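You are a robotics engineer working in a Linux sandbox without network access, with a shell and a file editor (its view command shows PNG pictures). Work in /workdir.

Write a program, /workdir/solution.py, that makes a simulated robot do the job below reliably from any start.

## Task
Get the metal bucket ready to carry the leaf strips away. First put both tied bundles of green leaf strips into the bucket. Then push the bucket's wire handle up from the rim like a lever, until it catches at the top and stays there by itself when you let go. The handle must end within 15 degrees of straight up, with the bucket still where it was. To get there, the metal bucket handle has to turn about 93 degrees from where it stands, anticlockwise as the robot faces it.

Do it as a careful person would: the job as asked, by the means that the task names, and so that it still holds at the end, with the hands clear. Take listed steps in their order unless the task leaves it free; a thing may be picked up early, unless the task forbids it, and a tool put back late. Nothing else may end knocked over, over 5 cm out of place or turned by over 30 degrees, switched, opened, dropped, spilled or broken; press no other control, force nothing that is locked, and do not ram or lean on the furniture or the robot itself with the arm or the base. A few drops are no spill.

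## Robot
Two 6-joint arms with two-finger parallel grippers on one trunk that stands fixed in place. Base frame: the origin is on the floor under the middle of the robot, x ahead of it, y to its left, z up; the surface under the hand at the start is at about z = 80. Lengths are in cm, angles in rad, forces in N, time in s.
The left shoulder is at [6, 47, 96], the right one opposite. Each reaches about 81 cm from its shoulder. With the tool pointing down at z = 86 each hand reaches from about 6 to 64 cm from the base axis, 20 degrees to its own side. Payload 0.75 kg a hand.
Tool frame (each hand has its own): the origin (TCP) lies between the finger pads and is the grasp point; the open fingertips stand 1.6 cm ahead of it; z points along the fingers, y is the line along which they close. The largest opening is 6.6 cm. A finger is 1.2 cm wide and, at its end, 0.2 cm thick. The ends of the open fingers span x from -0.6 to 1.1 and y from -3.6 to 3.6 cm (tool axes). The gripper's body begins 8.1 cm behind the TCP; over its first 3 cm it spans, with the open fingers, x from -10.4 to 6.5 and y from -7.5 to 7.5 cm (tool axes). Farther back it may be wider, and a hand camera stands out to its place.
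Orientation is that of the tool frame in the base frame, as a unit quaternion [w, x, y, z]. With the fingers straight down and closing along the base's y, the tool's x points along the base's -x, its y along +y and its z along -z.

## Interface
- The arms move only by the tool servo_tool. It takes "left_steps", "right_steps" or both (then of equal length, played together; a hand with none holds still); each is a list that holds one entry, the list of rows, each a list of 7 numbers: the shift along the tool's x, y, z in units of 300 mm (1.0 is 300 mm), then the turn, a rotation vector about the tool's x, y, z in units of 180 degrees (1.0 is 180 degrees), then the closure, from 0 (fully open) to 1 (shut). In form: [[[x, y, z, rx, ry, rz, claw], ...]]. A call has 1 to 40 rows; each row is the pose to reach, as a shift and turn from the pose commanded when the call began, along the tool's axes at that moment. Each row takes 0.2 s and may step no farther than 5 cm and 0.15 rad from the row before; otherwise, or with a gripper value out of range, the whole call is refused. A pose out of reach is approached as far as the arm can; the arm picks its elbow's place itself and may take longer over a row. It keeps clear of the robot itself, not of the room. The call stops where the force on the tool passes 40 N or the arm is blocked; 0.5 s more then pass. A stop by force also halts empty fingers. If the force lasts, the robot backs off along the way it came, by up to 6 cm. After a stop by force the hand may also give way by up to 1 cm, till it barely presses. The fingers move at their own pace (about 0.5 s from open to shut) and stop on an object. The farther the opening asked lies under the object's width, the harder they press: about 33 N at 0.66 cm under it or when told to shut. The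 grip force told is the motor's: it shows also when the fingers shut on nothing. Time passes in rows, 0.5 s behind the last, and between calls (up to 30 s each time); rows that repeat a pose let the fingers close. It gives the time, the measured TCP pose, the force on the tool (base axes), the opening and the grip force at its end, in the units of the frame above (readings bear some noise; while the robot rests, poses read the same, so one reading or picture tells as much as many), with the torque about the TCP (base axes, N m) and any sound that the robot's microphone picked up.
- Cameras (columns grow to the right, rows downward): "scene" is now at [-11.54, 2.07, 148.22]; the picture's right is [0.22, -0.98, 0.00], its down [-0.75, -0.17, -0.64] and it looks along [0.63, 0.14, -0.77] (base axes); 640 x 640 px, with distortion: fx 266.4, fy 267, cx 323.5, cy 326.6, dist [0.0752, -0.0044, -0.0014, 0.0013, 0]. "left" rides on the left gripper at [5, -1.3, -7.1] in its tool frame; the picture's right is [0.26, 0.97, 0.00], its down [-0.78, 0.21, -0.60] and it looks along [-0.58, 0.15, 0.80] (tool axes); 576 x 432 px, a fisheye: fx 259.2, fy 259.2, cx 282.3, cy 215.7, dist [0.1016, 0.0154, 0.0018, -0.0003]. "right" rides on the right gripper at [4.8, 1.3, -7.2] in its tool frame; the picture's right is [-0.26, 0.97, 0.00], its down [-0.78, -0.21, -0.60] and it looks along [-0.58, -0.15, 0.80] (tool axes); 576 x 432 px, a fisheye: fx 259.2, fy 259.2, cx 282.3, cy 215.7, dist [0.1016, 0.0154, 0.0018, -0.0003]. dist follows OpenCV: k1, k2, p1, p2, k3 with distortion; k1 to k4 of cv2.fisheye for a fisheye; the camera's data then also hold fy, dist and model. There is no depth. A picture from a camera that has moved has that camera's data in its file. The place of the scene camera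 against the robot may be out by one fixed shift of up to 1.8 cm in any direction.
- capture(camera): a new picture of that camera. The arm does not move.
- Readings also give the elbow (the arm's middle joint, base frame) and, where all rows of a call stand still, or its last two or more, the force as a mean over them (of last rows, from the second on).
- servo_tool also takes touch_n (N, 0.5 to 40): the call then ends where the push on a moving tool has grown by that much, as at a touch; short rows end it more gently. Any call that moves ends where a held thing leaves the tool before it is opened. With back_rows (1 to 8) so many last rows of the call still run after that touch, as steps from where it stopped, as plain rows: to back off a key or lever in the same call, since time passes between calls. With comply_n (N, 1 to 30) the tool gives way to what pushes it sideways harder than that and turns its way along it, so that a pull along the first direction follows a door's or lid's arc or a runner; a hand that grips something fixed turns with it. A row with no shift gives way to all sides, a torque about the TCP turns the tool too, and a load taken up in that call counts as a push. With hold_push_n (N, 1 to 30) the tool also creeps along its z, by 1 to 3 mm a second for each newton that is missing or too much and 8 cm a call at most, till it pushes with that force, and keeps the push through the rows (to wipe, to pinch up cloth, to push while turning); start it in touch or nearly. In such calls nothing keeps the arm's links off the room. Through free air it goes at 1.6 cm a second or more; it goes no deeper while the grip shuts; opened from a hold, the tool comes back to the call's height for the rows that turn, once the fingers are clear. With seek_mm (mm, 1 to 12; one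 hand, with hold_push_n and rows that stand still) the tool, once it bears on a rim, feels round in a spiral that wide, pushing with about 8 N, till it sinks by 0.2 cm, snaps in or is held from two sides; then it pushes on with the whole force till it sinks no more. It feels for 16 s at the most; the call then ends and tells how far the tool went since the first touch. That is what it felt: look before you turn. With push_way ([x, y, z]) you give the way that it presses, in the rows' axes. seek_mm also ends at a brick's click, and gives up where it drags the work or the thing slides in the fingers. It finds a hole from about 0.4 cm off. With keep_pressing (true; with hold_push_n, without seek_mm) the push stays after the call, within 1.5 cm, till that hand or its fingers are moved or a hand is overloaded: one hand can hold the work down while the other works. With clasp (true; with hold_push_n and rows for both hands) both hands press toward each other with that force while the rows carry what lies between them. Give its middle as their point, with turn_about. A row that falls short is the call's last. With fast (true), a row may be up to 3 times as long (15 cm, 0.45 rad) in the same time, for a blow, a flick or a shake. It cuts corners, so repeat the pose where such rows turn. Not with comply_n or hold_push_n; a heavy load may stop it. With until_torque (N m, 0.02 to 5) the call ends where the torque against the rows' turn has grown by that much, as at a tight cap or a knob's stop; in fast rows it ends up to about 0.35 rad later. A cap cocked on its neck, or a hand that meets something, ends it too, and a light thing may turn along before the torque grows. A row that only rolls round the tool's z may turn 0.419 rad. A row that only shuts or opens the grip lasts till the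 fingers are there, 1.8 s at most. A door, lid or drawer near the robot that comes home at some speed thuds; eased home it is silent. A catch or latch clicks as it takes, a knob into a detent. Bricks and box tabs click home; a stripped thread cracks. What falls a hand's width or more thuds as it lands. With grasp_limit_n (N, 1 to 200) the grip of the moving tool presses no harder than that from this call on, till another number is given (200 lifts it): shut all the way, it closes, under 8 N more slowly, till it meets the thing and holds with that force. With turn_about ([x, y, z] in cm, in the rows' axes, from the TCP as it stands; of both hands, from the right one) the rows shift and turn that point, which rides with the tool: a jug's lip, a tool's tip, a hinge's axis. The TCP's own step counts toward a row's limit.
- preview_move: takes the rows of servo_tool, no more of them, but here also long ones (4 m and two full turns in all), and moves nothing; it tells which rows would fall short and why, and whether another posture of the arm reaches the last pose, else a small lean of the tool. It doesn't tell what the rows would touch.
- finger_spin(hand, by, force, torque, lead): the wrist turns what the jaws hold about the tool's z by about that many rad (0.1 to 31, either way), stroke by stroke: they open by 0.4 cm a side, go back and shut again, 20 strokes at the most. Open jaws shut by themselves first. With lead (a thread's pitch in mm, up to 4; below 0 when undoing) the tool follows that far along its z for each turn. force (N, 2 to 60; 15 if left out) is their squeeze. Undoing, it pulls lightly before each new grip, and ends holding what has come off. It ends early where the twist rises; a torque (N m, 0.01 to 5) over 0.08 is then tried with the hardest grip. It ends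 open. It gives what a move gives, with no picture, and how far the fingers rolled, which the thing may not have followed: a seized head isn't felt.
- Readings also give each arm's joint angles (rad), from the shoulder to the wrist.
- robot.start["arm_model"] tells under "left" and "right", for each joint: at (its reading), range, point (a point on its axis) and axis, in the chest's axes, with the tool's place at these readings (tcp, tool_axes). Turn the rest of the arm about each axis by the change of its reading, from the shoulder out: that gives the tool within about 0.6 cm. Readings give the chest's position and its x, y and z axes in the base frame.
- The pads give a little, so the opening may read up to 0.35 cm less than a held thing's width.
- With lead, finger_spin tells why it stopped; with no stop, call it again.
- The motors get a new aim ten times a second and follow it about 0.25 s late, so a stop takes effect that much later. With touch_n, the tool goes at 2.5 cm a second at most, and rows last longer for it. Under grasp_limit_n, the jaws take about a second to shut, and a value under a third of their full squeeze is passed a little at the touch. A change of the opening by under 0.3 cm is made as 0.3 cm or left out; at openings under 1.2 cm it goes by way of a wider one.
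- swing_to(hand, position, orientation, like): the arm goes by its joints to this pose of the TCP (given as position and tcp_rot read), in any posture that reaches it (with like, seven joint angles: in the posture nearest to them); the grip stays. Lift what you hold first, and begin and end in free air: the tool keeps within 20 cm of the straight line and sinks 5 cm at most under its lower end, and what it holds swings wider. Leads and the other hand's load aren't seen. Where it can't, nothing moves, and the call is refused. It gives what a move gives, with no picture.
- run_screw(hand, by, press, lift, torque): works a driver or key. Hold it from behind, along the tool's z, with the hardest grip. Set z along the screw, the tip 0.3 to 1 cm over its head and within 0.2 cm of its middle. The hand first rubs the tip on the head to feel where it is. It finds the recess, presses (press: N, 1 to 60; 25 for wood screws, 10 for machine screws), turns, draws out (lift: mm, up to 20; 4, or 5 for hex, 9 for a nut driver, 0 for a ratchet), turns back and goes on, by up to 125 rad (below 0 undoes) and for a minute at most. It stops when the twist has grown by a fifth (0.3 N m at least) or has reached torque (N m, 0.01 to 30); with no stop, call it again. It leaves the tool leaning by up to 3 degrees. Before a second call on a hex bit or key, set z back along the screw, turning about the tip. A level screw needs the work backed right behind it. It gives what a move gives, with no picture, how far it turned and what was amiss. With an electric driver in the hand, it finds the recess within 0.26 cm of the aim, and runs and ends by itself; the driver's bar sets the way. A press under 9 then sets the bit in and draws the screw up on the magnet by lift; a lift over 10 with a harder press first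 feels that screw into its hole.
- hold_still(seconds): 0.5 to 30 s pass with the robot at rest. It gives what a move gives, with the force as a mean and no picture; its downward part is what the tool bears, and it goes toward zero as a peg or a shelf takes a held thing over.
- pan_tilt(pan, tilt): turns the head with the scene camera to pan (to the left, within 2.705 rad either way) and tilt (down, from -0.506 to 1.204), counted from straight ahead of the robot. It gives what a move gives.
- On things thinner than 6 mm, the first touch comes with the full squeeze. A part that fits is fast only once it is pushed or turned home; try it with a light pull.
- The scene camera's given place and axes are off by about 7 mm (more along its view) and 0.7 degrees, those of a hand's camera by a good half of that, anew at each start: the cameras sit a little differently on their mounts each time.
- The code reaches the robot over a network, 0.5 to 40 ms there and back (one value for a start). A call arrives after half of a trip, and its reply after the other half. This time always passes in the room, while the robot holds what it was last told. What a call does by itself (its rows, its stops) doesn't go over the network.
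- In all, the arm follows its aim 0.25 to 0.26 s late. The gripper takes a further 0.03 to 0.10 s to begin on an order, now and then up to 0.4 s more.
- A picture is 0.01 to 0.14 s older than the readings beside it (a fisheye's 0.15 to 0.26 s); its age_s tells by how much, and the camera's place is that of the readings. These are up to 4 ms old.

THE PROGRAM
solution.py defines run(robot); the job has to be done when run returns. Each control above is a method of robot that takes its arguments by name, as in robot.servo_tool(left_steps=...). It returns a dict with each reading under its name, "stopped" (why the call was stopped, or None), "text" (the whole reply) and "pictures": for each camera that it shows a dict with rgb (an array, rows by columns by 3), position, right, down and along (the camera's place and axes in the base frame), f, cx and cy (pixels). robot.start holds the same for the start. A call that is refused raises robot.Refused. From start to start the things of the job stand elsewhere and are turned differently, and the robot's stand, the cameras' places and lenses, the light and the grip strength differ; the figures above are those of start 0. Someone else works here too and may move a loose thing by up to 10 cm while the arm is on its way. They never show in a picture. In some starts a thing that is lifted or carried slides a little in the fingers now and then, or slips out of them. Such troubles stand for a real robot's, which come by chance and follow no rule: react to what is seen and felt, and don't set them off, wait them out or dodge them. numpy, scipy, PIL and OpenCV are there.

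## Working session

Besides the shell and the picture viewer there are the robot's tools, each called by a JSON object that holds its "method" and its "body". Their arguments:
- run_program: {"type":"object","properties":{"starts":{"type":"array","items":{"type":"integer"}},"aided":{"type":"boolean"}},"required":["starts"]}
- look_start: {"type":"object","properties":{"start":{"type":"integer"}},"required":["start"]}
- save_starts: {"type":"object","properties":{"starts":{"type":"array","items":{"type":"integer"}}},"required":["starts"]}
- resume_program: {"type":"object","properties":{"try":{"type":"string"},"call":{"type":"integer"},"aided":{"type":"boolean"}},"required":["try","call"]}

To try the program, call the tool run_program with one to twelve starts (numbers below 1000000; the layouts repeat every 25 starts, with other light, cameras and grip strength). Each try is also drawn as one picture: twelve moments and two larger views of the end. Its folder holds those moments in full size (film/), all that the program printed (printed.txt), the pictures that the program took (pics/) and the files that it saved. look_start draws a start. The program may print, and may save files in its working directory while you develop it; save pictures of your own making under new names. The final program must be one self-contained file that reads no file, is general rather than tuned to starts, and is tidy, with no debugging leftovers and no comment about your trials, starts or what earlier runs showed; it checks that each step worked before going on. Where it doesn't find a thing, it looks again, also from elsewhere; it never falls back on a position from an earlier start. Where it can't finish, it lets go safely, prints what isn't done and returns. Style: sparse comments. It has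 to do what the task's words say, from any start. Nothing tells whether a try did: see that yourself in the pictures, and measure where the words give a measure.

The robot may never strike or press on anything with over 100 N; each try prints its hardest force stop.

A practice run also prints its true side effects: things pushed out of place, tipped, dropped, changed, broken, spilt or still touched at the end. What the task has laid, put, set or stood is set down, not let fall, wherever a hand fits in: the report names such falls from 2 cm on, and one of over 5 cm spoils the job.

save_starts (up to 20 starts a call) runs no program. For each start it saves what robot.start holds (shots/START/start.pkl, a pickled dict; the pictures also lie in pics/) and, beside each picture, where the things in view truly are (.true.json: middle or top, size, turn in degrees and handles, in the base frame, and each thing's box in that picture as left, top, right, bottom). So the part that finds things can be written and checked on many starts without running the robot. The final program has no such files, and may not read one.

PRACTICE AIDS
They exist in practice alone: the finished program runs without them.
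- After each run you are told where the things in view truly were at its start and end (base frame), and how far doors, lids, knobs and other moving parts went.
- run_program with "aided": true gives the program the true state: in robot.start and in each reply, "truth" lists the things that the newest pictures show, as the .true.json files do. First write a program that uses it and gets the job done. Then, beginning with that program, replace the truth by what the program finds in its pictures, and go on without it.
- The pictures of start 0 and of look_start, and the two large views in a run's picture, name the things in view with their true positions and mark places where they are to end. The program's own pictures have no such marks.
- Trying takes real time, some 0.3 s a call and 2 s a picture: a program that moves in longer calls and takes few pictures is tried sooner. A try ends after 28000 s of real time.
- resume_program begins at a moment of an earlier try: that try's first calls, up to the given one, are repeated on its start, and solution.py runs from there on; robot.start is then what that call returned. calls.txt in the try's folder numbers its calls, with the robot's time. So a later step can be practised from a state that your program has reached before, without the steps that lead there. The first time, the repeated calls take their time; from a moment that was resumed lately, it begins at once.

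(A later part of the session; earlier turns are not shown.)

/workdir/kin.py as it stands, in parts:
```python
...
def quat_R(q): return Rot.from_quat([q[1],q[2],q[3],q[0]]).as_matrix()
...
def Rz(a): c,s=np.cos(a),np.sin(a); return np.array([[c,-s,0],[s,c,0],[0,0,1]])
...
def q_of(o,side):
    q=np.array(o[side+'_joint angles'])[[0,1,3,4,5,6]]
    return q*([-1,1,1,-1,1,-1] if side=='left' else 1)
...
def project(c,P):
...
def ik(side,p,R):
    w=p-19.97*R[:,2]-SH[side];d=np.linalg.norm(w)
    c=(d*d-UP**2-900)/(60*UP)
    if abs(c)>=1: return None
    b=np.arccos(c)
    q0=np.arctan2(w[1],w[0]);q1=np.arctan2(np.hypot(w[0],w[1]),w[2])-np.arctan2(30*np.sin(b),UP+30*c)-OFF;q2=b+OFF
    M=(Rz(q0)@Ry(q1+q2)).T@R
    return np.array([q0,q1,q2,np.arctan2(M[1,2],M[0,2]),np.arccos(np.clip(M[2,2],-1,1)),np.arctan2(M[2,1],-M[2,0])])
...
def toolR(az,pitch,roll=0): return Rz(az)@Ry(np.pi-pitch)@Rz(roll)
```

{"method": "run_program", "body": {"starts": [0,16], "aided": true}}

```text
start 0: the program ran to its end; ended at 29 s after 25 calls; force stops 0; side effects: zinc bucket was pushed out of place; bench bundle was dropped, not set down; fresh strip bundle was let fall 9 cm into its place; picture: runs/005_start0/film.png
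truly, at the start (base frame, cm): fresh strip bundle middle [31.1, 37.6, 81.3], turned -129.0 degrees; metal bucket middle [36.0, -2.0, 93.0], turned 0.0 degrees; fresh strip bundle middle [35.6, 23.3, 81.3], turned 173.0 degrees; metal bucket handle middle [36.0, -11.3, 103.5], turned to 93.0 degrees (shut 93.0, open -93.0); leaf trimming middle [54.0, -48.5, 80.2], turned 25.0 degrees; part of a fresh leaf strip middle [52.2, -32.3, 80.4], turned to -3.8 degrees (shut 0.0, open 45.0); cabbage seedling middle [58.8, 37.8, 86.5], turned 0.0 degrees; part of a fresh leaf strip middle [52.1, -30.9, 80.2], turned to -3.8 degrees (shut 0.0, open 45.0)
truly, at the end (base frame, cm): 
truly, parts that move: metal bucket handle turns from 93 (shut) to -93 (open) degrees: 93 at the start, 93 to 93 on the way, 93 at the end; part of a fresh leaf strip turns from 0 (shut) to 45 (open) degrees: -3.8 at the start, -3.8 to -3.8 on the way, -3.8 at the end; part of a fresh leaf strip turns from 0 (shut) to 45 (open) degrees: -3.8 at the start, -3.8 to -3.8 on the way, -3.8 at the end; left bench drawer slides from 0 (shut) to 320 (open) mm: 0 at the start, 0 to 0 on the way, 0 at the end; part of a fresh leaf strip turns from 0 (shut) to 45 (open) degrees: 3.8 at the start, 3.8 to 3.8 on the way, 3.8 at the end; part of a fresh leaf strip turns from 0 (shut) to 45 (open) degrees: 3.7 at the start, 3.7 to 3.7 on the way, 3.7 at the end; part of a fresh leaf strip turns from 0 (shut) to 45 (open) degrees: 3.2 at the start, 3.2 to 3.2 on the way, 3.2 at the end; part of a fresh leaf strip turns from 0 (shut) to 45 (open) degrees: -0 at the start, -0 to -0 on the way, -0 at the end
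8 None []
    10 left [('strip bundle', [30.9, 38.1, 88.5], -131.0, 2, [87.0, 89.9]), ('bucket', [36.0, -2.0, 93.0], 0.0, 0, [80.0, 106.0]), ('strip bundle', [35.6, 23.3, 81.3], 173.0, 0, [80.0, 82.6]), ('bucket handle', [36.0, -11.3, 103.5], 93.0, None, None)]
11 lift 12.4 cmd [ 27.   32.5 116.2] err [ 0.06 -0.18 -0.73] [ 1.4  0.6 -0.1] F [0.8, 0.2, -8.4] w 3.28 14.9 None []
12 over 16.6 cmd [ 34.2   1.  114. ] err [ 0.58  0.76 -0.47] [ 1.6 -0.3  1.4] F [-7.5, 17.1, -6.8] w 3.86 17.4 None []
    13 left [('strip bundle', [40.0, -2.3, 109.5], 146.0, 30, [104.4, 114.7]), ('bucket', [33.8, -16.5, 93.0], -22.0, 0, [80.0, 106.0]), ('strip bundle', [35.6, 23.3, 81.3], 173.0, 0, [80.0, 82.6]), ('bucket handle', [30.4, -25.1, 103.5], 93.0, None, None)]
    14 scene [('strip bundle', [39.9, -2.3, 109.5], 145.0, 30, [104.4, 114.7]), ('bucket', [33.8, -16.6, 93.0], -22.0, 0, [80.0, 106.0]), ('strip bundle', [35.6, 23.3, 81.3], 173.0, 0, [80.0, 82.6]), ('bucket handle', [30.3, -25.1, 103.5], 93.0, None, None)]
15 in 19.1 cmd [ 34.2   1.  100. ] err [-0.12  0.29 -0.19] [ 0.7 -0.1 -0.3] F [-16.0, 27.7, -8.8] w 3.59 14.8 None []
    16 left [('strip bundle', [38.7, -2.7, 94.4], 143.0, 33, [88.9, 100.0]), ('bucket', [33.6, -17.3, 93.0], -22.0, 0, [80.0, 106.0]), ('strip bundle', [35.6, 23.3, 81.3], 173.0, 0, [80.0, 82.6]), ('bucket handle', [30.1, -25.8, 103.5], 93.0, None, None)]
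    17 scene [('strip bundle', [38.7, -2.7, 94.4], 143.0, 33, [88.9, 100.0]), ('bucket', [33.6, -17.3, 93.0], -22.0, 0, [80.0, 106.0]), ('strip bundle', [35.6, 23.3, 81.3], 173.0, 0, [80.0, 82.6]), ('bucket handle', [30.1, -25.8, 103.5], 93.0, None, None)]
18 in 20.9 cmd [34.2  1.  94.5] err [ 0.12 -0.21  1.89] [-1.9 -0.9 -0.5] F [9.1, -10.3, 24.1] w 3.59 14.3 None []
    19 left [('strip bundle', [39.0, -3.4, 91.3], 142.0, 31, [86.0, 96.5]), ('bucket', [33.6, -17.3, 93.0], -22.0, 0, [80.0, 106.0]), ('strip bundle', [35.6, 23.3, 81.3], 173.0, 0, [80.0, 82.6]), ('bucket handle', [30.1, -25.9, 103.5], 93.0, None, None)]
20 open 22.3 cmd [34.2  1.  94.5] err [ 0.11 -0.19  1.87] [-1.9 -0.9 -0.6] F [8.7, -11.3, 23.8] w 5.3 0.1 None []
    21 left []
22 out 23.4 cmd [ 34.2   1.  100. ] err [-0.01  0.38 -0.72] [ 1.2  0.3 -0. ] F [-16.7, 27.5, -13.0] w 5.26 0.0 None []
23 out 25.6 cmd [ 34.2   1.  115. ] err [ 0.38 -0.52 -1.85] [2.2 0.5 0.2] F [12.7, -17.9, 9.7] w 5.3 0.0 None []
    24 left []
25  29.2 cmd [ 33.  43. 115.] err [ 0.33 -0.19 -0.14] [ 0.1  0.3 -0.2] F [10.5, -3.0, 8.4] w 5.3 0.0 None []

start 16: the program ran to its end; ended at 24 s after 25 calls; force stops 0; side effects: zinc bucket was pushed out of place; picture: runs/005_start16/film.png
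truly, at the start (base frame, cm): fresh strip bundle middle [28.9, 46.2, 81.3], turned 11.0 degrees; metal bucket middle [36.0, 3.0, 93.0], turned 0.0 degrees; fresh strip bundle middle [35.1, 24.4, 81.3], turned 20.0 degrees; metal bucket handle middle [36.0, -6.3, 103.5], turned to 93.0 degrees (shut 93.0, open -93.0); leaf trimming middle [54.0, -43.5, 80.2], turned 25.0 degrees; cabbage seedling middle [58.8, 42.8, 86.5], turned 0.0 degrees
truly, at the end (base frame, cm): fresh strip bundle middle [28.9, 46.2, 81.3], turned 11.0 degrees; metal bucket middle [33.2, 9.0, 93.0], turned 10.0 degrees; fresh strip bundle middle [35.1, 24.4, 81.3], turned 20.0 degrees; metal bucket handle middle [34.8, -0.1, 103.5], turned to 93.0 degrees (shut 93.0, open -93.0); leaf trimming middle [54.0, -43.5, 80.2], turned 25.0 degrees; part of a fresh leaf strip middle [51.4, -11.9, 80.4], turned to 3.8 degrees (shut 0.0, open 45.0); cabbage seedling middle [57.5, 34.0, 86.3], turned 0.0 degrees; part of a fresh leaf strip middle [51.5, -13.3, 80.2], turned to 3.7 degrees (shut 0.0, open 45.0)
truly, parts that move: metal bucket handle turns from 93 (shut) to -93 (open) degrees: 93 at the start, 93 to 93 on the way, 93 at the end; left bench drawer slides from 0 (shut) to 320 (open) mm: 0 at the start, 0 to 0 on the way, 0 at the end; part of a fresh leaf strip turns from 0 (shut) to 45 (open) degrees: 3.8 at the start, 3.8 to 3.8 on the way, 3.8 at the end; part of a fresh leaf strip turns from 0 (shut) to 45 (open) degrees: 3.7 at the start, 3.7 to 3.7 on the way, 3.7 at the end; part of a fresh leaf strip turns from 0 (shut) to 45 (open) degrees: 3.2 at the start, 3.2 to 3.2 on the way, 3.2 at the end; middle bench drawer slides from 0 (shut) to 320 (open) mm: 0 at the start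, 0 to 0 on the way, 0 at the end; part of a fresh leaf strip turns from 0 (shut) to 45 (open) degrees: -0 at the start, -0 to -0 on the way, -0 at the end; part of a fresh leaf strip turns from 0 (shut) to 45 (open) degrees: -0 at the start, -0 to -0 on the way, -0 at the end
93.0, None, None)]
    14 scene [('strip bundle', [28.9, 46.2, 81.3], 11.0, 0, [80.0, 82.6]), ('bucket', [36.0, 3.0, 93.0], 0.0, 0, [80.0, 106.0]), ('strip bundle', [35.1, 24.4, 81.3], 20.0, 0, [80.0, 82.6]), ('bucket handle', [36.0, -6.3, 103.5], 93.0, None, None)]
15 in 15.7 cmd [ 34.    5.9 100. ] err [-3.75  6.87  2.58] [23.7 22.8 26. ] F [12.4, -15.5, 5.5] w 0.0 19.9 None []
    16 left [('strip bundle', [28.9, 46.2, 81.3], 11.0, 0, [80.0, 82.6]), ('bucket', [35.9, 3.2, 93.0], 1.0, 0, [80.0, 106.0]), ('strip bundle', [35.1, 24.4, 81.3], 20.0, 0, [80.0, 82.6]), ('bucket handle', [36.0, -6.1, 103.5], 93.0, None, None)]
    17 scene [('strip bundle', [28.9, 46.2, 81.3], 11.0, 0, [80.0, 82.6]), ('bucket', [35.9, 3.2, 93.0], 1.0, 0, [80.0, 106.0]), ('strip bundle', [35.1, 24.4, 81.3], 20.0, 0, [80.0, 82.6]), ('bucket handle', [36.0, -6.1, 103.5], 93.0, None, None)]
18 in 17.9 cmd [34.   5.9 92. ] err [-7.17  9.48  3.24] [24.5 23.5 26.6] F [15.9, -18.5, 0.8] w 0.0 18.6 None []
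    19 left [('strip bundle', [28.9, 46.2, 81.3], 11.0, 0, [80.0, 82.6]), ('bucket', [34.2, 8.3, 93.0], 15.0, 0, [80.0, 106.0]), ('strip bundle', [35.1, 24.4, 81.3], 20.0, 0, [80.0, 82.6]), ('bucket handle', [36.6, -0.7, 103.5], 93.0, None, None)]
20 open 19.3 cmd [34.   5.9 92. ] err [-7.37  9.34  3.17] [24.4 23.6 26. ] F [10.7, -14.2, -2.3] w 5.28 0.1 None []
    21 left [('strip bundle', [28.9, 46.2, 81.3], 11.0, 0, [80.0, 82.6]), ('bucket', [33.2, 9.0, 93.0], 10.0, 0, [80.0, 106.0]), ('strip bundle', [35.1, 24.4, 81.3], 20.0, 0, [80.0, 82.6]), ('bucket handle', [34.8, -0.1, 103.5], 93.0, None, None)]
22 out 20.7 cmd [ 34.    5.9 100. ] err [-4.06  7.24  3.03] [23.6 22.8 26. ] F [-16.3, 18.9, -7.8] w 5.32 0.1 None []
23 out 22.6 cmd [ 34.    5.9 115. ] err [ 1.67  3.59 -2.58] [28.6 29.9 25.7] F [-14.4, 19.1, -21.2] w 5.32 0.1 None ['left hand out of reach, approached as far as the arm can: row 7 (row 7: joint 5 at its end (1 is at the shoulder); short by 2.1 cm and 0.087 rad)']
    24 left [('strip bundle', [28.9, 46.2, 81.3], 11.0, 0, [80.0, 82.6]), ('bucket', [33.2, 9.0, 93.0], 10.0, 0, [80.0, 106.0]), ('strip bundle', [35.1, 24.4, 81.3], 20.0, 0, [80.0, 82.6]), ('bucket handle', [34.8, -0.1, 103.5], 93.0, None, None)]
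25  23.6 cmd [ 33.  43. 115.] err [  2.74 -30.31  -2.59] [  9.6  21.  -25.3] F [19.1, -24.3, 16.4] w 5.32 0.1 None ['left hand out of reach, approached as far as the arm can: row 2 (row 2: joint 5 at its end (1 is at the shoulder); short by 3.2 cm and 0.087 rad)']
```

```bash
cd /workdir; grep -v "^   " runs/005_start16/printed.txt | head -6 | cut -c1-330; python3 -c "
from kin import *
import pickle
L=pickle.load(open('runs/005_start16/log.pkl','rb'))
print(q_of(L[0],'left'))
yaw=np.radians(11);R=toolR(yaw,np.radians(45));p=np.array([28.9,46.2,82.2])-6.5*np.array([np.cos(yaw),np.sin(yaw),0])
print(ik('left',p-10*R[:,2],R),ik('left',p,R))
"
```

```text
1 pre 3.0 cmd [15.6 43.6 89.3] err [-2.15 -3.79  7.36] [15.5 24.3  9.2] F [1.5, -10.5, 2.7] w 6.61 0.1 None ["left hand out of reach, approached as far as the arm can: row 12 (row 12: the arm would meet the robot's body; short by 2.1 cm and 0.105 rad)"]
4 at 3.8 cmd [22.5 45.  82.2] err [-9.02 -5.06 14.29] [15.5 24.2  9.2] F [-1.9, -11.2, 3.1] w 6.61 0.1 None ["left hand out of reach, approached as far as the arm can: row 1 (row 1: the arm would meet the robot's body; short by 1.2 cm and 0.0 rad)"]
6 grip 7.8 cmd [22.5 45.  82.2] err [-8.97 -5.03 14.25] [15.4 24.2  9.2] F [2.4, -6.4, 0.2] w 0.0 19.6 None []
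9 lift 9.0 cmd [22.5 45.  90.2] err [-5.77 -6.36 13.06] [14.8 24.2  9. ] F [-2.9, 8.9, -6.8] w 0.0 19.7 None []
11 lift 11.4 cmd [ 22.5  45.  116.2] err [  4.66 -12.06   8.42] [15.  24.2  8.9] F [-5.9, 8.7, -15.8] w 0.0 19.4 None ['left hand out of reach, approached as far as the arm can: row 9 (row 9: joint 5 at its end (1 is at the shoulder); short by 1.7 cm and 0.0 rad)']
12 over 13.7 cmd [ 34.    5.9 114. ] err [2.42 3.23 0.81] [24.  23.3 26.4] F [-4.9, 6.7, -2.5] w 0.0 19.3 None ['left hand out of reach, approached as far as the arm can: row 9 (row 9: joint 5 at its end (1 is at the shoulder); short by 1.2 cm and 0.035 rad)']
[-1.491 -0.607  2.536  0.351  1.656 -1.749]
[-2.18421921 -0.74936734  2.99009693  0.5124055   1.53141522 -2.56699808] [-1.05925808 -0.05822095  3.15878772  1.85066532  0.77328159 -3.08581745]
```

```bash
cd /workdir; cat > camerr.py <<'E'
from kin import *
import pickle,json
from scipy.optimize import least_squares
np.set_printoptions(precision=1,suppress=True,linewidth=200)
def corners(t):
    return np.array(t['centre'])+(np.array(list(itertools.product((-.5,.5),repeat=3)))*t['size'])@Rz(np.radians(t['yaw'])).T
for s in range(25):
    d=pickle.load(open(f'shots/{s}/start.pkl','rb'));out=[]
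    for cam in ('scene','left'):
        c=d['pictures'][cam]
        for t in json.load(open(f'shots/{s}/pics/000_{cam}.true.json'))['things']:
            if 'bundle' in t['name']:
                uv=project(c,corners(t));b=np.r_[uv.min(0),uv.max(0)]
                e=np.array(t['box'])-b
                out.append(cam[0]+str((e[:2]+e[2:])/2))
    print(s,d['pictures']['scene']['f'],d['pictures']['left']['f'],d['pictures']['left']['model'],d['pictures']['left']['rgb'].shape,*out)
E
python3 camerr.py; python3 -c "
import pickle,numpy as np,cv2
from kin import *
ims=[]
for s in range(12):
    d=pickle.load(open(f'shots/{s}/start.pkl','rb'))
    im=d['pictures']['left']['rgb'].copy()
    for sd in ('left','right'):
      c=d['pictures'][sd];R=quat_R(d[sd+'_tcp_rot'])
      print((R.T@(c['position']-d[sd+'_position'])).round(1),(R.T@c['along']).round(2),end='')
    print()
    cv2.putText(im,str(s),(25,40),0,1,(255,255,0),2)
    ims.append(cv2.resize(im,None,fx=.62,fy=.62,interpolation=cv2.INTER_AREA))
g=np.vstack([np.hstack(ims[i*4:i*4+4]) for i in range(3)])
cv2.imwrite('v/a.png',g[...,::-1])"
```

```text
0 266.4 259.2 fisheye (432, 576, 3) s[ 0.  -1.1] s[ 1.3 -1.6] l[ 5.4 -6.5] l[ 9.  -7.4]
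1 291.0 259.2 fisheye (432, 576, 3) s[ 0.1 -2.2] s[ 0.5 -1.5] l[ 1.  10.9] l[-0.2 -5.6]
2 242.6 259.2 fisheye (432, 576, 3) s[-7.3  3.1] s[-6.8  2.8] l[ 4.9 -4.9] l[  4.3 -16.1]
3 290.8 259.2 fisheye (432, 576, 3) s[-4.7  0.7] s[-4.9  0.7] l[  1.3 -11.1] l[ -1.1 -18.6]
4 262.1 259.2 fisheye (432, 576, 3) s[-3.7 -5.7] s[-3.5 -6.8] l[14.5  6.6] l[16.6 -9.9]
5 314.5 259.2 fisheye (432, 576, 3) s[ 3.5 -2.1] s[ 2.8 -2.2] l[  9.5 -11.4] l[  9.2 -34.9]
6 230.3 259.2 fisheye (432, 576, 3) s[-7.6  1.6] s[-6.3  0.5] l[2.1 5.8] l[5.1 4.3]
7 280.4 259.2 fisheye (432, 576, 3) s[-4.8  2.1] s[-2.6  1.3] l[-6.5  8.4] l[-4.7 15.2]
8 287.6 259.2 fisheye (432, 576, 3) s[ 5.3 -1.9] s[ 4.7 -2.6] l[-11.2  -0.1] l[-12.9 -16.2]
9 257.0 259.2 fisheye (432, 576, 3) s[-5.8  2.9] s[-3.1  1.2] l[ 1.8 -5.6] l[  2.5 -12.6]
10 262.6 259.2 fisheye (432, 576, 3) s[0.2 0.8] s[-1.1  0.1] l[0.4 0.6] l[ 1.6 -5.2]
11 259.9 259.2 fisheye (432, 576, 3) s[-2.6 -1.3] s[-2.6 -0.7] l[-3.6 -0.8] l[-14.8  -5.6]
12 311.6 259.2 fisheye (432, 576, 3) s[-7.4 -5.3] s[-6.9 -5.5] l[ -3.  -25.5] l[-12.   -5.9]
13 237.1 259.2 fisheye (432, 576, 3) s[ 1.  -3.2] s[ 1.  -1.6] l[ -0.5 -11.8] l[ -3.5 -16.9]
14 257.5 259.2 fisheye (432, 576, 3) s[ 2.7 -1.7] s[ 2.7 -1.9] l[-6.4  0.3] l[-9.5  5.5]
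15 217.1 259.2 fisheye (432, 576, 3) s[ 2.9 -4.9] s[ 2.  -4.6] l[2.7 1.3] l[2.6 0. ]
16 316.8 259.2 fisheye (432, 576, 3) s[0.5 8.3] s[0.6 9. ] l[-14.4  -0.5] l[-16.9  -1.1]
17 314.4 259.2 fisheye (432, 576, 3) s[-2.9 -2.1] s[-3.1 -1.8] l[16.8  4.2] l[5.  7.8]
18 290.8 259.2 fisheye (432, 576, 3) s[-3.   0.4] s[-1.7  0.1] l[ 5.9 -5.8] l[  6.8 -13.6]
19 311.3 259.2 fisheye (432, 576, 3) s[4.8 1.1] s[5.9 0.4] l[-2.  -7.6] l[-23.2  -3.4]
20 298.1 259.2 fisheye (432, 576, 3) s[ 2.8 -1.8] s[ 4.7 -1.2] l[21.3 -0.5] l[ 21.5 -11.1]
21 216.4 259.2 fisheye (432, 576, 3) s[ 2.1 -1.7] s[ 1.5 -1.6] l[ 4.1 -5.1] l[ 3.1 -6.5]
22 265.5 259.2 fisheye (432, 576, 3) s[-0.9  0.9] s[ 0.2 -0.2] l[-17.6 -11.4] l[-15.2 -11.9]
23 238.7 259.2 fisheye (432, 576, 3) s[ 2.3 -2.5] s[ 2.1 -2.3] l[-15.4 -19.3] l[-19.5 -22.4]
24 276.0 259.2 fisheye (432, 576, 3) s[ 3.5 -3.6] s[ 3.6 -4.6] l[-16.9  -2.6] l[-18.   -5.9]
[ 5.  -1.3 -7.1] [-0.57  0.15  0.8 ][ 4.6  1.2 -7.3] [-0.57 -0.16  0.8 ]
[ 4.9 -1.3 -7.2] [-0.58  0.15  0.8 ][ 4.7  1.2 -7.3] [-0.58 -0.15  0.8 ]
[ 4.9 -1.3 -7.2] [-0.58  0.15  0.8 ][ 4.7  1.2 -7.3] [-0.58 -0.15  0.8 ]
[ 4.9 -1.3 -7.2] [-0.58  0.15  0.8 ][ 4.7  1.2 -7.3] [-0.58 -0.15  0.8 ]
[ 4.9 -1.3 -7.2] [-0.58  0.15  0.8 ][ 4.7  1.2 -7.3] [-0.58 -0.15  0.8 ]
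[ 4.9 -1.3 -7.2] [-0.58  0.15  0.8 ][ 4.7  1.2 -7.3] [-0.58 -0.15  0.8 ]
[ 4.9 -1.3 -7.2] [-0.58  0.15  0.8 ][ 4.7  1.2 -7.3] [-0.58 -0.15  0.8 ]
[ 4.9 -1.3 -7.2] [-0.58  0.15  0.8 ][ 4.6  1.2 -7.3] [-0.58 -0.15  0.8 ]
[ 4.9 -1.3 -7.2] [-0.58  0.15  0.8 ][ 4.7  1.2 -7.3] [-0.58 -0.15  0.8 ]
[ 4.9 -1.3 -7.2] [-0.58  0.15  0.8 ][ 4.7  1.2 -7.3] [-0.58 -0.15  0.8 ]
[ 4.9 -1.3 -7.2] [-0.58  0.15  0.8 ][ 4.6  1.2 -7.3] [-0.57 -0.15  0.8 ]
[ 4.9 -1.3 -7.2] [-0.58  0.15  0.8 ][ 4.7  1.2 -7.3] [-0.58 -0.15  0.8 ]
```

View /workdir/v/a.png

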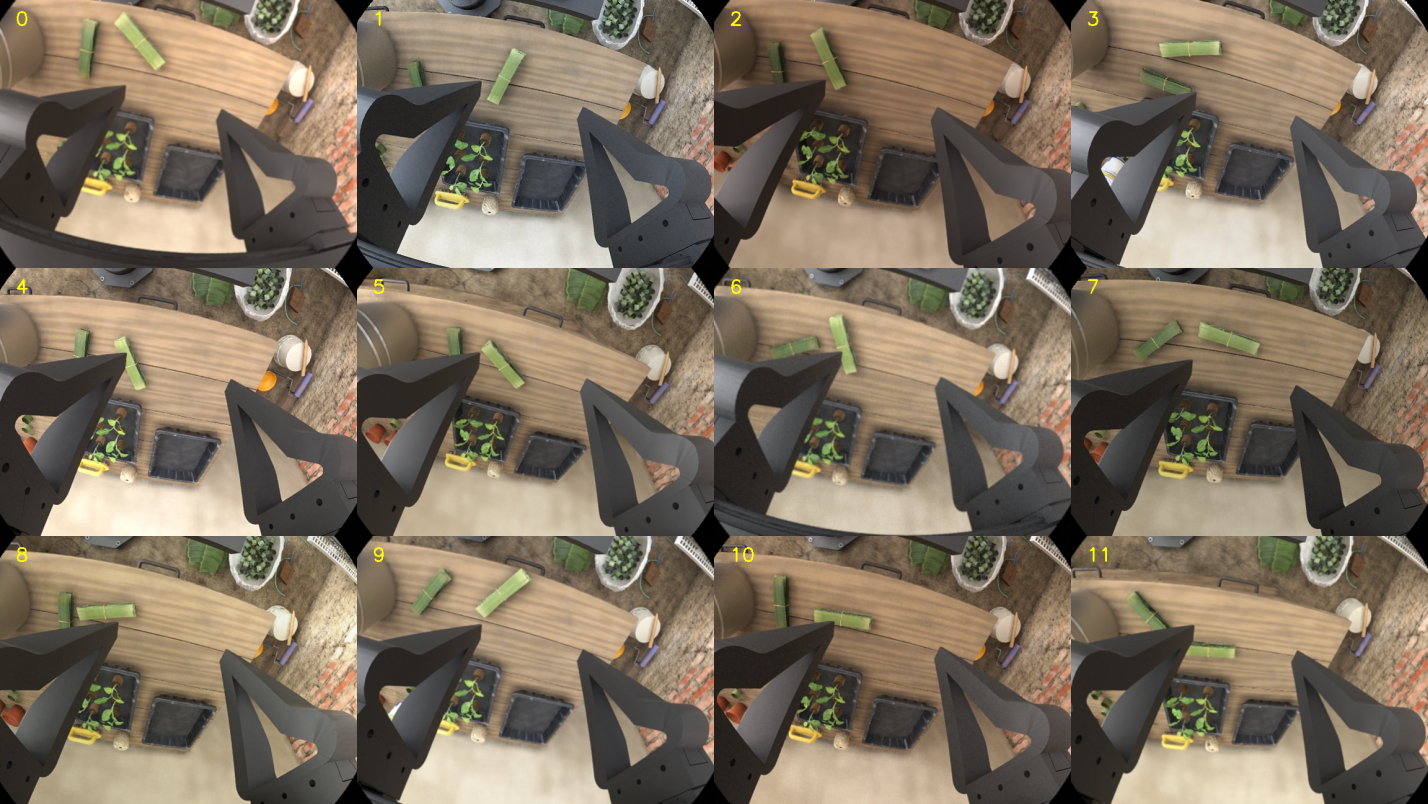

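```bash
cd /workdir; mkdir -p src; cat > src/a_geo.py <<'E'
"""Lay two leaf bundles in the bucket, then push the bucket's wire handle upright.

Lengths are in cm and angles in rad. A pose is (position, 3x3 axes) in the base frame.
"""
import itertools

import cv2
import numpy as np
from scipy import ndimage
from scipy.optimize import least_squares
from scipy.spatial.transform import Rotation

DEG = np.pi / 180
UP = np.array([0.0, 0.0, 1.0])

BENCH_Z = 80.0
BUNDLE = np.array([16.0, 3.6, 2.6])
FLOOR_Z, FOOT_R = BENCH_Z + 0.4, 10.0
RIM_Z, RIM_R, BEAD = BENCH_Z + 25.6, 13.4, 0.4
HINGE_Z, HANDLE_R, WIRE = BENCH_Z + 24.0, 14.6, 0.25
HANDLE_REST = 93 * DEG

SHOULDER = {"left": np.array([6.0, 47.0, 96.0]), "right": np.array([6.0, -47.0, 96.0])}
JOINT_SIGN = {"left": np.array([-1, 1, 1, -1, 1, -1]), "right": np.ones(6)}
UPPER_ARM, FOREARM, HAND = np.array([5.955, 0.0, 30.0]), 30.0, 19.97
# Narrower than the joints' ranges: a straight elbow or wrist is singular.
JOINT_LOW = np.array([-2.6, -1.6, 0.42, -2.9, 0.3, -2.9])
JOINT_HIGH = np.array([2.6, 1.17, 2.85, 2.9, 2.12, 2.9])
FULL_OPEN, TIP = 6.6, 1.6


# ---------------------------------------------------------------- geometry

def turn(axis, angle):
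    """Rotation matrices about the x, y or z axis (0, 1, 2), for any array of angles."""
    angle = np.asarray(angle, float)
    i, j = (axis + 1) % 3, (axis + 2) % 3
    m = np.zeros(angle.shape + (3, 3))
    m[..., axis, axis] = 1
    m[..., i, i] = m[..., j, j] = np.cos(angle)
    m[..., j, i] = np.sin(angle)
    m[..., i, j] = -m[..., j, i]
    return m


def from_vec(vector):
    return Rotation.from_rotvec(vector).as_matrix()


def to_vec(matrix):
    return Rotation.from_matrix(matrix).as_rotvec()


def norm(v):
    return np.linalg.norm(v, axis=-1)


def unit(v):
    return v / norm(v)[..., None]


def heading(angle):
    return turn(2, angle)[..., 0]


def bearing(v):
    return np.arctan2(v[..., 1], v[..., 0])


def grid(*axes):
    return [a.ravel() for a in np.meshgrid(*axes, indexing="ij")]


def placed(pose, points):
    return pose[0][..., None, :] + points @ np.swapaxes(pose[1], -1, -2)


def tool_axes(azimuth, pitch, roll=0.0):
    """The fingers point down, then swing up by pitch toward the azimuth."""
    return turn(2, azimuth) @ turn(1, np.pi - pitch) @ turn(2, roll)


def links(side, q):
    q = np.moveaxis(q, -1, 0)
    upper = turn(2, q[0]) @ turn(1, q[1])
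    fore = upper @ turn(1, q[2])
    rolled = fore @ turn(2, q[3])
    bent = rolled @ turn(1, q[4])
    tool = bent @ turn(2, q[5])
    wrist = SHOULDER[side] + upper @ UPPER_ARM + FOREARM * fore[..., 2]
    return {"fore": (wrist, fore), "rolled": (wrist, rolled), "bent": (wrist, bent),
            "tool": (wrist + HAND * tool[..., 2], tool)}


def joints(side, p, axes):
    wrist = p - HAND * axes[..., 2] - SHOULDER[side]
    upper, crook = norm(UPPER_ARM), np.arctan2(UPPER_ARM[0], UPPER_ARM[2])
    cos = np.clip((norm(wrist) ** 2 - upper ** 2 - FOREARM ** 2) / (2 * upper * FOREARM), -1, 1)
    bend = np.arccos(cos)
    lean = (np.arctan2(norm(wrist[..., :2]), wrist[..., 2])
            - np.arctan2(FOREARM * np.sin(bend), upper + FOREARM * cos))
    m = np.swapaxes(turn(2, bearing(wrist)) @ turn(1, lean + bend), -1, -2) @ axes
    return np.stack([bearing(wrist), lean - crook, bend + crook, bearing(m[..., 2]),
                     np.arccos(np.clip(m[..., 2, 2], -1, 1)),
                     np.arctan2(m[..., 2, 1], -m[..., 2, 0])], -1)


def joint_room(q):
    return np.minimum(q - JOINT_LOW, JOINT_HIGH - q).min(-1)


def box_edges(*spans):
    ticks = [np.linspace(a, b, int(np.ceil((b - a) / 2)) + 1) for a, b in spans]
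    points = np.array(list(itertools.product(*ticks)))
    return points[sum(np.isin(points[:, i], spans[i]) for i in range(3)) >= 2]


LINK_SHAPES = {
    "fore": box_edges((-1.5, 1.5), (-1.5, 1.5), (-26, -10)),
    "rolled": np.vstack([box_edges((-1.9, 1.9), (-2.7, 2.7), (-5, 1.5)),
                         box_edges((-1.9, 1.9), (-4.8, 1.7), (-10, -5))]),
    "bent": box_edges((-3.6, 3.6), (-2.8, 2.8), (2, 6)),
    "tool": np.vstack([box_edges((-3.2, 2.8), (-7.5, 7.5), (-10.1, -8.1)),
                       box_edges((-10.4, -6.4), (-2.2, 2.2), (-13.4, -9.4)),
                       box_edges((4.5, 6.5), (-2.3, 2.3), (-8.4, -6.4))]),
}
BUNDLE_SHAPE = box_edges(*[(-s / 2, s / 2) for s in BUNDLE])


def finger_shape(opening):
    back, edge, outer, side = grid(np.linspace(0, 1, 6), [-1, 1], [0, 1], [-1, 1])
    return np.c_[0.2 * (1 - back) + edge * (0.7 + 2.3 * back),
                 side * (opening / 2 + outer * (0.3 + 2.2 * back)), TIP - 6.8 * back]


def bucket_gap(points, centre):
    """Distance from the bucket's wall."""
    r = norm(points[..., :2] - centre) - FOOT_R
    z = points[..., 2] - BENCH_Z
    dr, dz = RIM_R - FOOT_R, RIM_Z - BENCH_Z
    t = np.clip((r * dr + z * dz) / (dr * dr + dz * dz), 0, 1)
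    return np.hypot(r - t * dr, z - t * dz) - BEAD


def bundle_pose(bundle):
    return np.r_[bundle[:2], BENCH_Z + BUNDLE[2] / 2], turn(2, bundle[2])


def wire_point(angle, along):
    """A point of the handle, from the hinge's middle; along is 0 at the handle's crown."""
    return HANDLE_R * np.stack(np.broadcast_arrays(
        np.sin(along), -np.cos(along) * np.sin(angle), np.cos(along) * np.cos(angle)), -1)
E
cat > src/x_exp.py <<'E'

import pickle
LOG=[]
np.set_printoptions(precision=2,suppress=True,linewidth=200)
def quat_R(q): return Rotation.from_quat([q[1],q[2],q[3],q[0]]).as_matrix()
def clearance(side,q,c,opening=6.6,load=None):
    F=links(side,q)
    P=[placed(F[k],s) for k,s in LINK_SHAPES.items()]+[placed(F['tool'],finger_shape(opening))]
    if load is not None: P.append(placed(F['tool'],load))
    P=np.concatenate(P,-2)
    return np.where(joint_room(q)>0,bucket_gap(P,c).min(-1),-5)
class Arm:
    def __init__(s,robot,side):
        s.r=robot;s.side=side;s.last=robot.start
        s.p,s.R=s.meas();s.claw=0
    def meas(s): return np.array(s.last[s.side+'_position']),quat_R(s.last[s.side+'_tcp_rot'])
    def play(s,poses,claw=None,tag='',**kw):
        if claw is not None:s.claw=claw
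        while poses:
            part,poses=poses[:40],poses[40:]
            rows=[[float(x) for x in (*(s.R.T@(p-s.p)/30),*(to_vec(s.R.T@R)/np.pi),s.claw)] for p,R in part]
            o=s.r.servo_tool(**{s.side+'_steps':[rows]},**kw);s.last=o;LOG.append(o);o['cmd']=(s.side,part)
            s.p,s.R=part[-1];p,R=s.meas()
            extra=[l for l in o['text'].split('\n') if not l.startswith(('left_','right_','chest','head','time')) and 'allow' not in l]
            print(len(LOG),tag,o['time'],'cmd',s.p.round(1),'err',(p-s.p).round(2),np.degrees(to_vec(R@s.R.T)).round(1),'F',o[s.side+'_force'],'w',o[s.side+'_width'],o['stopped'] or '',*extra)
            if o['stopped'] or 'out of reach' in o['text']: raise StopIteration
        return o
    def go(s,p,R=None,step=3,hold=0,**kw):
        R=s.R if R is None else R
        d=np.array(p,float)-s.p;w=to_vec(s.R.T@R)
        n=int(max(1,np.ceil(np.linalg.norm(d)/step),np.ceil(np.linalg.norm(w)/0.12)))
        return s.play([(s.p+d*k/n,s.R@from_vec(w*k/n)) for k in list(range(1,n+1))+[n]*hold],**kw)
    def path(s,qs,step=3,**kw):
        a=joints(s.side,s.p,s.R);out=[]
        for b in qs:
            for n in range(1,200):
                p,R=links(s.side,np.linspace(a,b,n+1))['tool']
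                if norm(np.diff(p,axis=0)).max()<step and norm(to_vec(np.swapaxes(R[:-1],1,2)@R[1:])).max()<.13 and abs(b-a).max()/n<.2: break
            out+=list(zip(p[1:],R[1:]));a=b
        return s.play(out,**kw)
    def route(s,b,c,load=None,**kw):
        a=joints(s.side,s.p,s.R)
        m=min(4,clearance(s.side,np.array([a,b]),c,load=load).min()-.3)
        assert m>.5,(m,a,b)
        free=lambda x,y:clearance(s.side,np.linspace(x,y,40),c,load=load).min()>m
        if free(a,b): return s.path([b],**kw)
        rng=np.random.default_rng(0);V=a+(b-a)*rng.random((400,6))+rng.normal(0,.3,(400,6))
        for v in V[np.argsort(norm(V-a)+norm(V-b))]:
            if links(s.side,v)['tool'][0][2]>100 and free(a,v) and free(v,b): return s.path([v,b],**kw)
        assert 0
    def grip(s,claw,n=3,**kw): return s.play([(s.p,s.R)]*n,claw=claw,**kw)
def cap(robot,c):
    o=robot.capture(camera=c);LOG.append(o)
    if 'truth' in o: print('   ',len(LOG),c,*[(t['name'][-6:],t['centre'],t.get('yaw',t.get('now')),t.get('tilt'),t.get('foot_top_z')) for t in o['truth'] if 'bu' in t['name'] and t.get('foot_top_z')!=[80,82.6]])
    return o
def entry(c,load,opening=5):
    az=bearing(c-SHOULDER['left'][:2]);dr,th=grid(np.arange(-18,7,1.),np.arange(-5,80,5)*DEG)
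    zs=np.arange(126,85,-2.)
    Q=np.array([joints('left',np.r_[c,z]+dr[:,None]*heading(az),tool_axes(az,th)) for z in zs])
    C=np.array([clearance('left',q,c,opening,load) for q in Q])
    low=placed(links('left',Q)['tool'],load)[...,2].min(-1)
    cost=np.exp(-(np.minimum(C,5)-2));cost[C<.5]=1e4
    T=.05*(dr[:,None]-dr)**2+.05*((th[:,None]-th)/5/DEG)**2
    acc=cost[0]+1e4*(low[0]<110);back=[]
    for k in range(1,len(zs)):
        M=acc[:,None]+T;back.append(M.argmin(0));acc=M.min(0)+cost[k]
        j=acc.argmin()
        if low[k,j]<82.4: break
    idx=[j]
    for b in back[::-1]: idx.append(b[idx[-1]])
    idx=idx[::-1];K=np.arange(len(idx))
    print('entry',dr[idx],th[idx]/DEG,C[K,idx],low[K,idx][-1])
    return Q[K,idx],low[K,idx][-1]
def run(robot):
    try: main(robot)
    finally: pickle.dump([robot.start]+LOG,open('log.pkl','wb'))
E
cat > src/y_exp.py <<'E'
def main(robot):
    L=Arm(robot,'left');A=Arm(robot,'right')
    T=robot.start['truth']
    c=np.array([t for t in T if t['name']=='metal bucket'][0]['centre'][:2])
    Bs=sorted([t for t in T if 'bundle' in t['name']],key=lambda t:-t['centre'][1])
    for i,b in enumerate(Bs[:1]):
        yaw=np.radians((b['yaw']+90)%180-90);d=heading(yaw)
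        R=tool_axes(yaw,-35*DEG);p=np.array(b['centre'])+d*6.3;p[2]=82.0
        load=(placed(bundle_pose(np.r_[b['centre'][:2],yaw]),BUNDLE_SHAPE)-p)@R
        Q,low=entry(c,load)
        L.route(joints('left',p+UP*7,R),c,tag='pre');cap(robot,'left');cap(robot,'scene')
        L.go(p,step=1.5,hold=1,tag='at');cap(robot,'left')
        L.grip(1,grasp_limit_n=15,tag='grip');cap(robot,'left')
        L.go(p+[0,0,6],tag='lift');cap(robot,'left')
        L.go(p+[0,0,20],tool_axes(yaw,0),tag='lift');cap(robot,'left')
        L.route(Q[0],c,load,tag='over');cap(robot,'left');cap(robot,'scene')
        L.path(Q[1:8],step=2,tag='in');cap(robot,'left');cap(robot,'scene')
        L.path(Q[8:],step=1.5,tag='in');cap(robot,'left');cap(robot,'scene')
        L.go(L.p-UP*(low-79.8),step=.5,tag='down');cap(robot,'left')
        L.grip(0.2,tag='open');cap(robot,'left')
        L.path(Q[::-1],step=2,tag='out');cap(robot,'left')
        L.route(joints('left',np.array([30,40,112.]),tool_axes(-.3,0)),c,tag='home');cap(robot,'left');cap(robot,'scene')
    psi=-25*DEG;H=np.r_[c,HINGE_Z]
    def pose(phi,depth):
        f=1-phi/HANDLE_REST
        R=tool_axes(65*DEG,(80-25*f)*DEG,np.pi)
        return H+wire_point(phi,psi)-R@[.9+.31*depth+.26,0,TIP-depth],R
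    p,R=pose(HANDLE_REST,.55);out=-heading(65*DEG)
    A.route(joints('right',p+out*4+UP*10,tool_axes(65*DEG,70*DEG,np.pi)),c,claw=1,tag='look');cap(robot,'right');cap(robot,'scene')
    A.go(p+out*3-UP*3,R,tag='pre');cap(robot,'right')
    A.go(p-UP*3,R,step=1,tag='under');cap(robot,'right')
    A.go(p-UP*.5,R,step=1,tag='under');cap(robot,'right');cap(robot,'scene')
    for a,dep in [(88,.55),(82,.5),(76,.5),(70,.7),(60,1.8),(45,2.5),(30,2.5),(20,2.5),(15,2.5),(10,2.5),(5,2.5),(0,2.5),(-5,2.5)]:
        A.go(*pose(a*DEG,dep),step=.6,tag=f'a{a}');cap(robot,'right')
    cap(robot,'scene')
    A.go(A.p-A.R[:,2]*6+[0,-3,0],step=1,tag='back');cap(robot,'right');cap(robot,'scene')
E
cat src/a_geo.py src/x_exp.py src/y_exp.py > solution.py
cat > fake.py <<'E'
import pickle,json,sys,runpy,numpy as np
S=runpy.run_path('solution.py')
class R:
    def __init__(s,n):
        s.start=pickle.load(open(f'shots/{n}/start.pkl','rb'));s.start['truth']=json.load(open(f'shots/{n}/pics/000_scene.true.json'))['things'];s.o=dict(s.start)
    def capture(s,camera): return {}
    def servo_tool(s,**kw):
        s.o=dict(s.o)
        for sd in ('left','right'):
            if sd+'_steps' in kw:
                r=np.array(kw[sd+'_steps'][0][-1]);M=S['quat_R'](s.o[sd+'_tcp_rot'])
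                s.o[sd+'_position']=s.o[sd+'_position']+M@r[:3]*30
                s.o[sd+'_tcp_rot']=np.roll(S['Rotation'].from_matrix(M@S['from_vec'](r[3:6]*np.pi)).as_quat(),1)
        return s.o
S['main'](R(int(sys.argv[1])))
E
for s in 16 14 12; do python3 fake.py $s 2>&1 | grep -v " cmd "; done
```

```text
entry [4. 4. 4. 4. 4. 4. 4. 4. 4. 4. 4. 4. 4. 4. 4. 4.] [50. 50. 45. 40. 35. 35. 30. 30. 30. 30. 30. 30. 30. 30. 30. 30.] [ 9.85  8.83  9.28  9.91 10.22  9.61  9.19  8.54  7.73  6.91  6.32  6.05  5.46  5.02  4.66  4.39] 82.1945621218945
entry [-1. -1. -1.  0.  1.  2.  2.  3.  3.  3.  3.  3.  3.  4.  3.  2.] [75. 75. 75. 70. 65. 65. 65. 60. 60. 55. 55. 50. 50. 50. 45. 40.] [10.21  8.87  7.81  7.17  7.02  5.8   5.54  5.44  5.17  5.37  4.66  4.01  3.13  2.73  2.09  1.61] 81.66962259386128
entry [3. 3. 3. 3. 3. 3. 3. 3. 3. 3. 3. 3. 4. 4. 4. 4.] [70. 70. 65. 60. 55. 55. 50. 50. 45. 40. 40. 40. 35. 35. 35. 35.] [8.05 6.46 5.92 6.49 7.37 7.1  7.97 7.71 7.57 6.94 5.86 5.1  5.13 4.57 4.29 4.03] 81.87835523611017
Traceback (most recent call last):
  File "/workdir/fake.py", line 15, in <module>
    S['main'](R(int(sys.argv[1])))
    ~~~~~~~~~^^^^^^^^^^^^^^^^^^^^^
  File "solution.py", line 239, in main
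    L.route(joints('left',p+UP*7,R),c,tag='pre');cap(robot,'left');cap(robot,'scene')
    ~~~~~~~^^^^^^^^^^^^^^^^^^^^^^^^^^^^^^^^^^^^^
  File "solution.py", line 196, in route
    assert m>.5,(m,a,b)
           ^^^^
AssertionError: (np.float64(-5.3), array([-0.  , -0.34,  1.59,  0.  ,  1.9 , -0.  ]), array([-0.31,  1.22,  0.2 , -0.02,  2.33, -0.04]))
```

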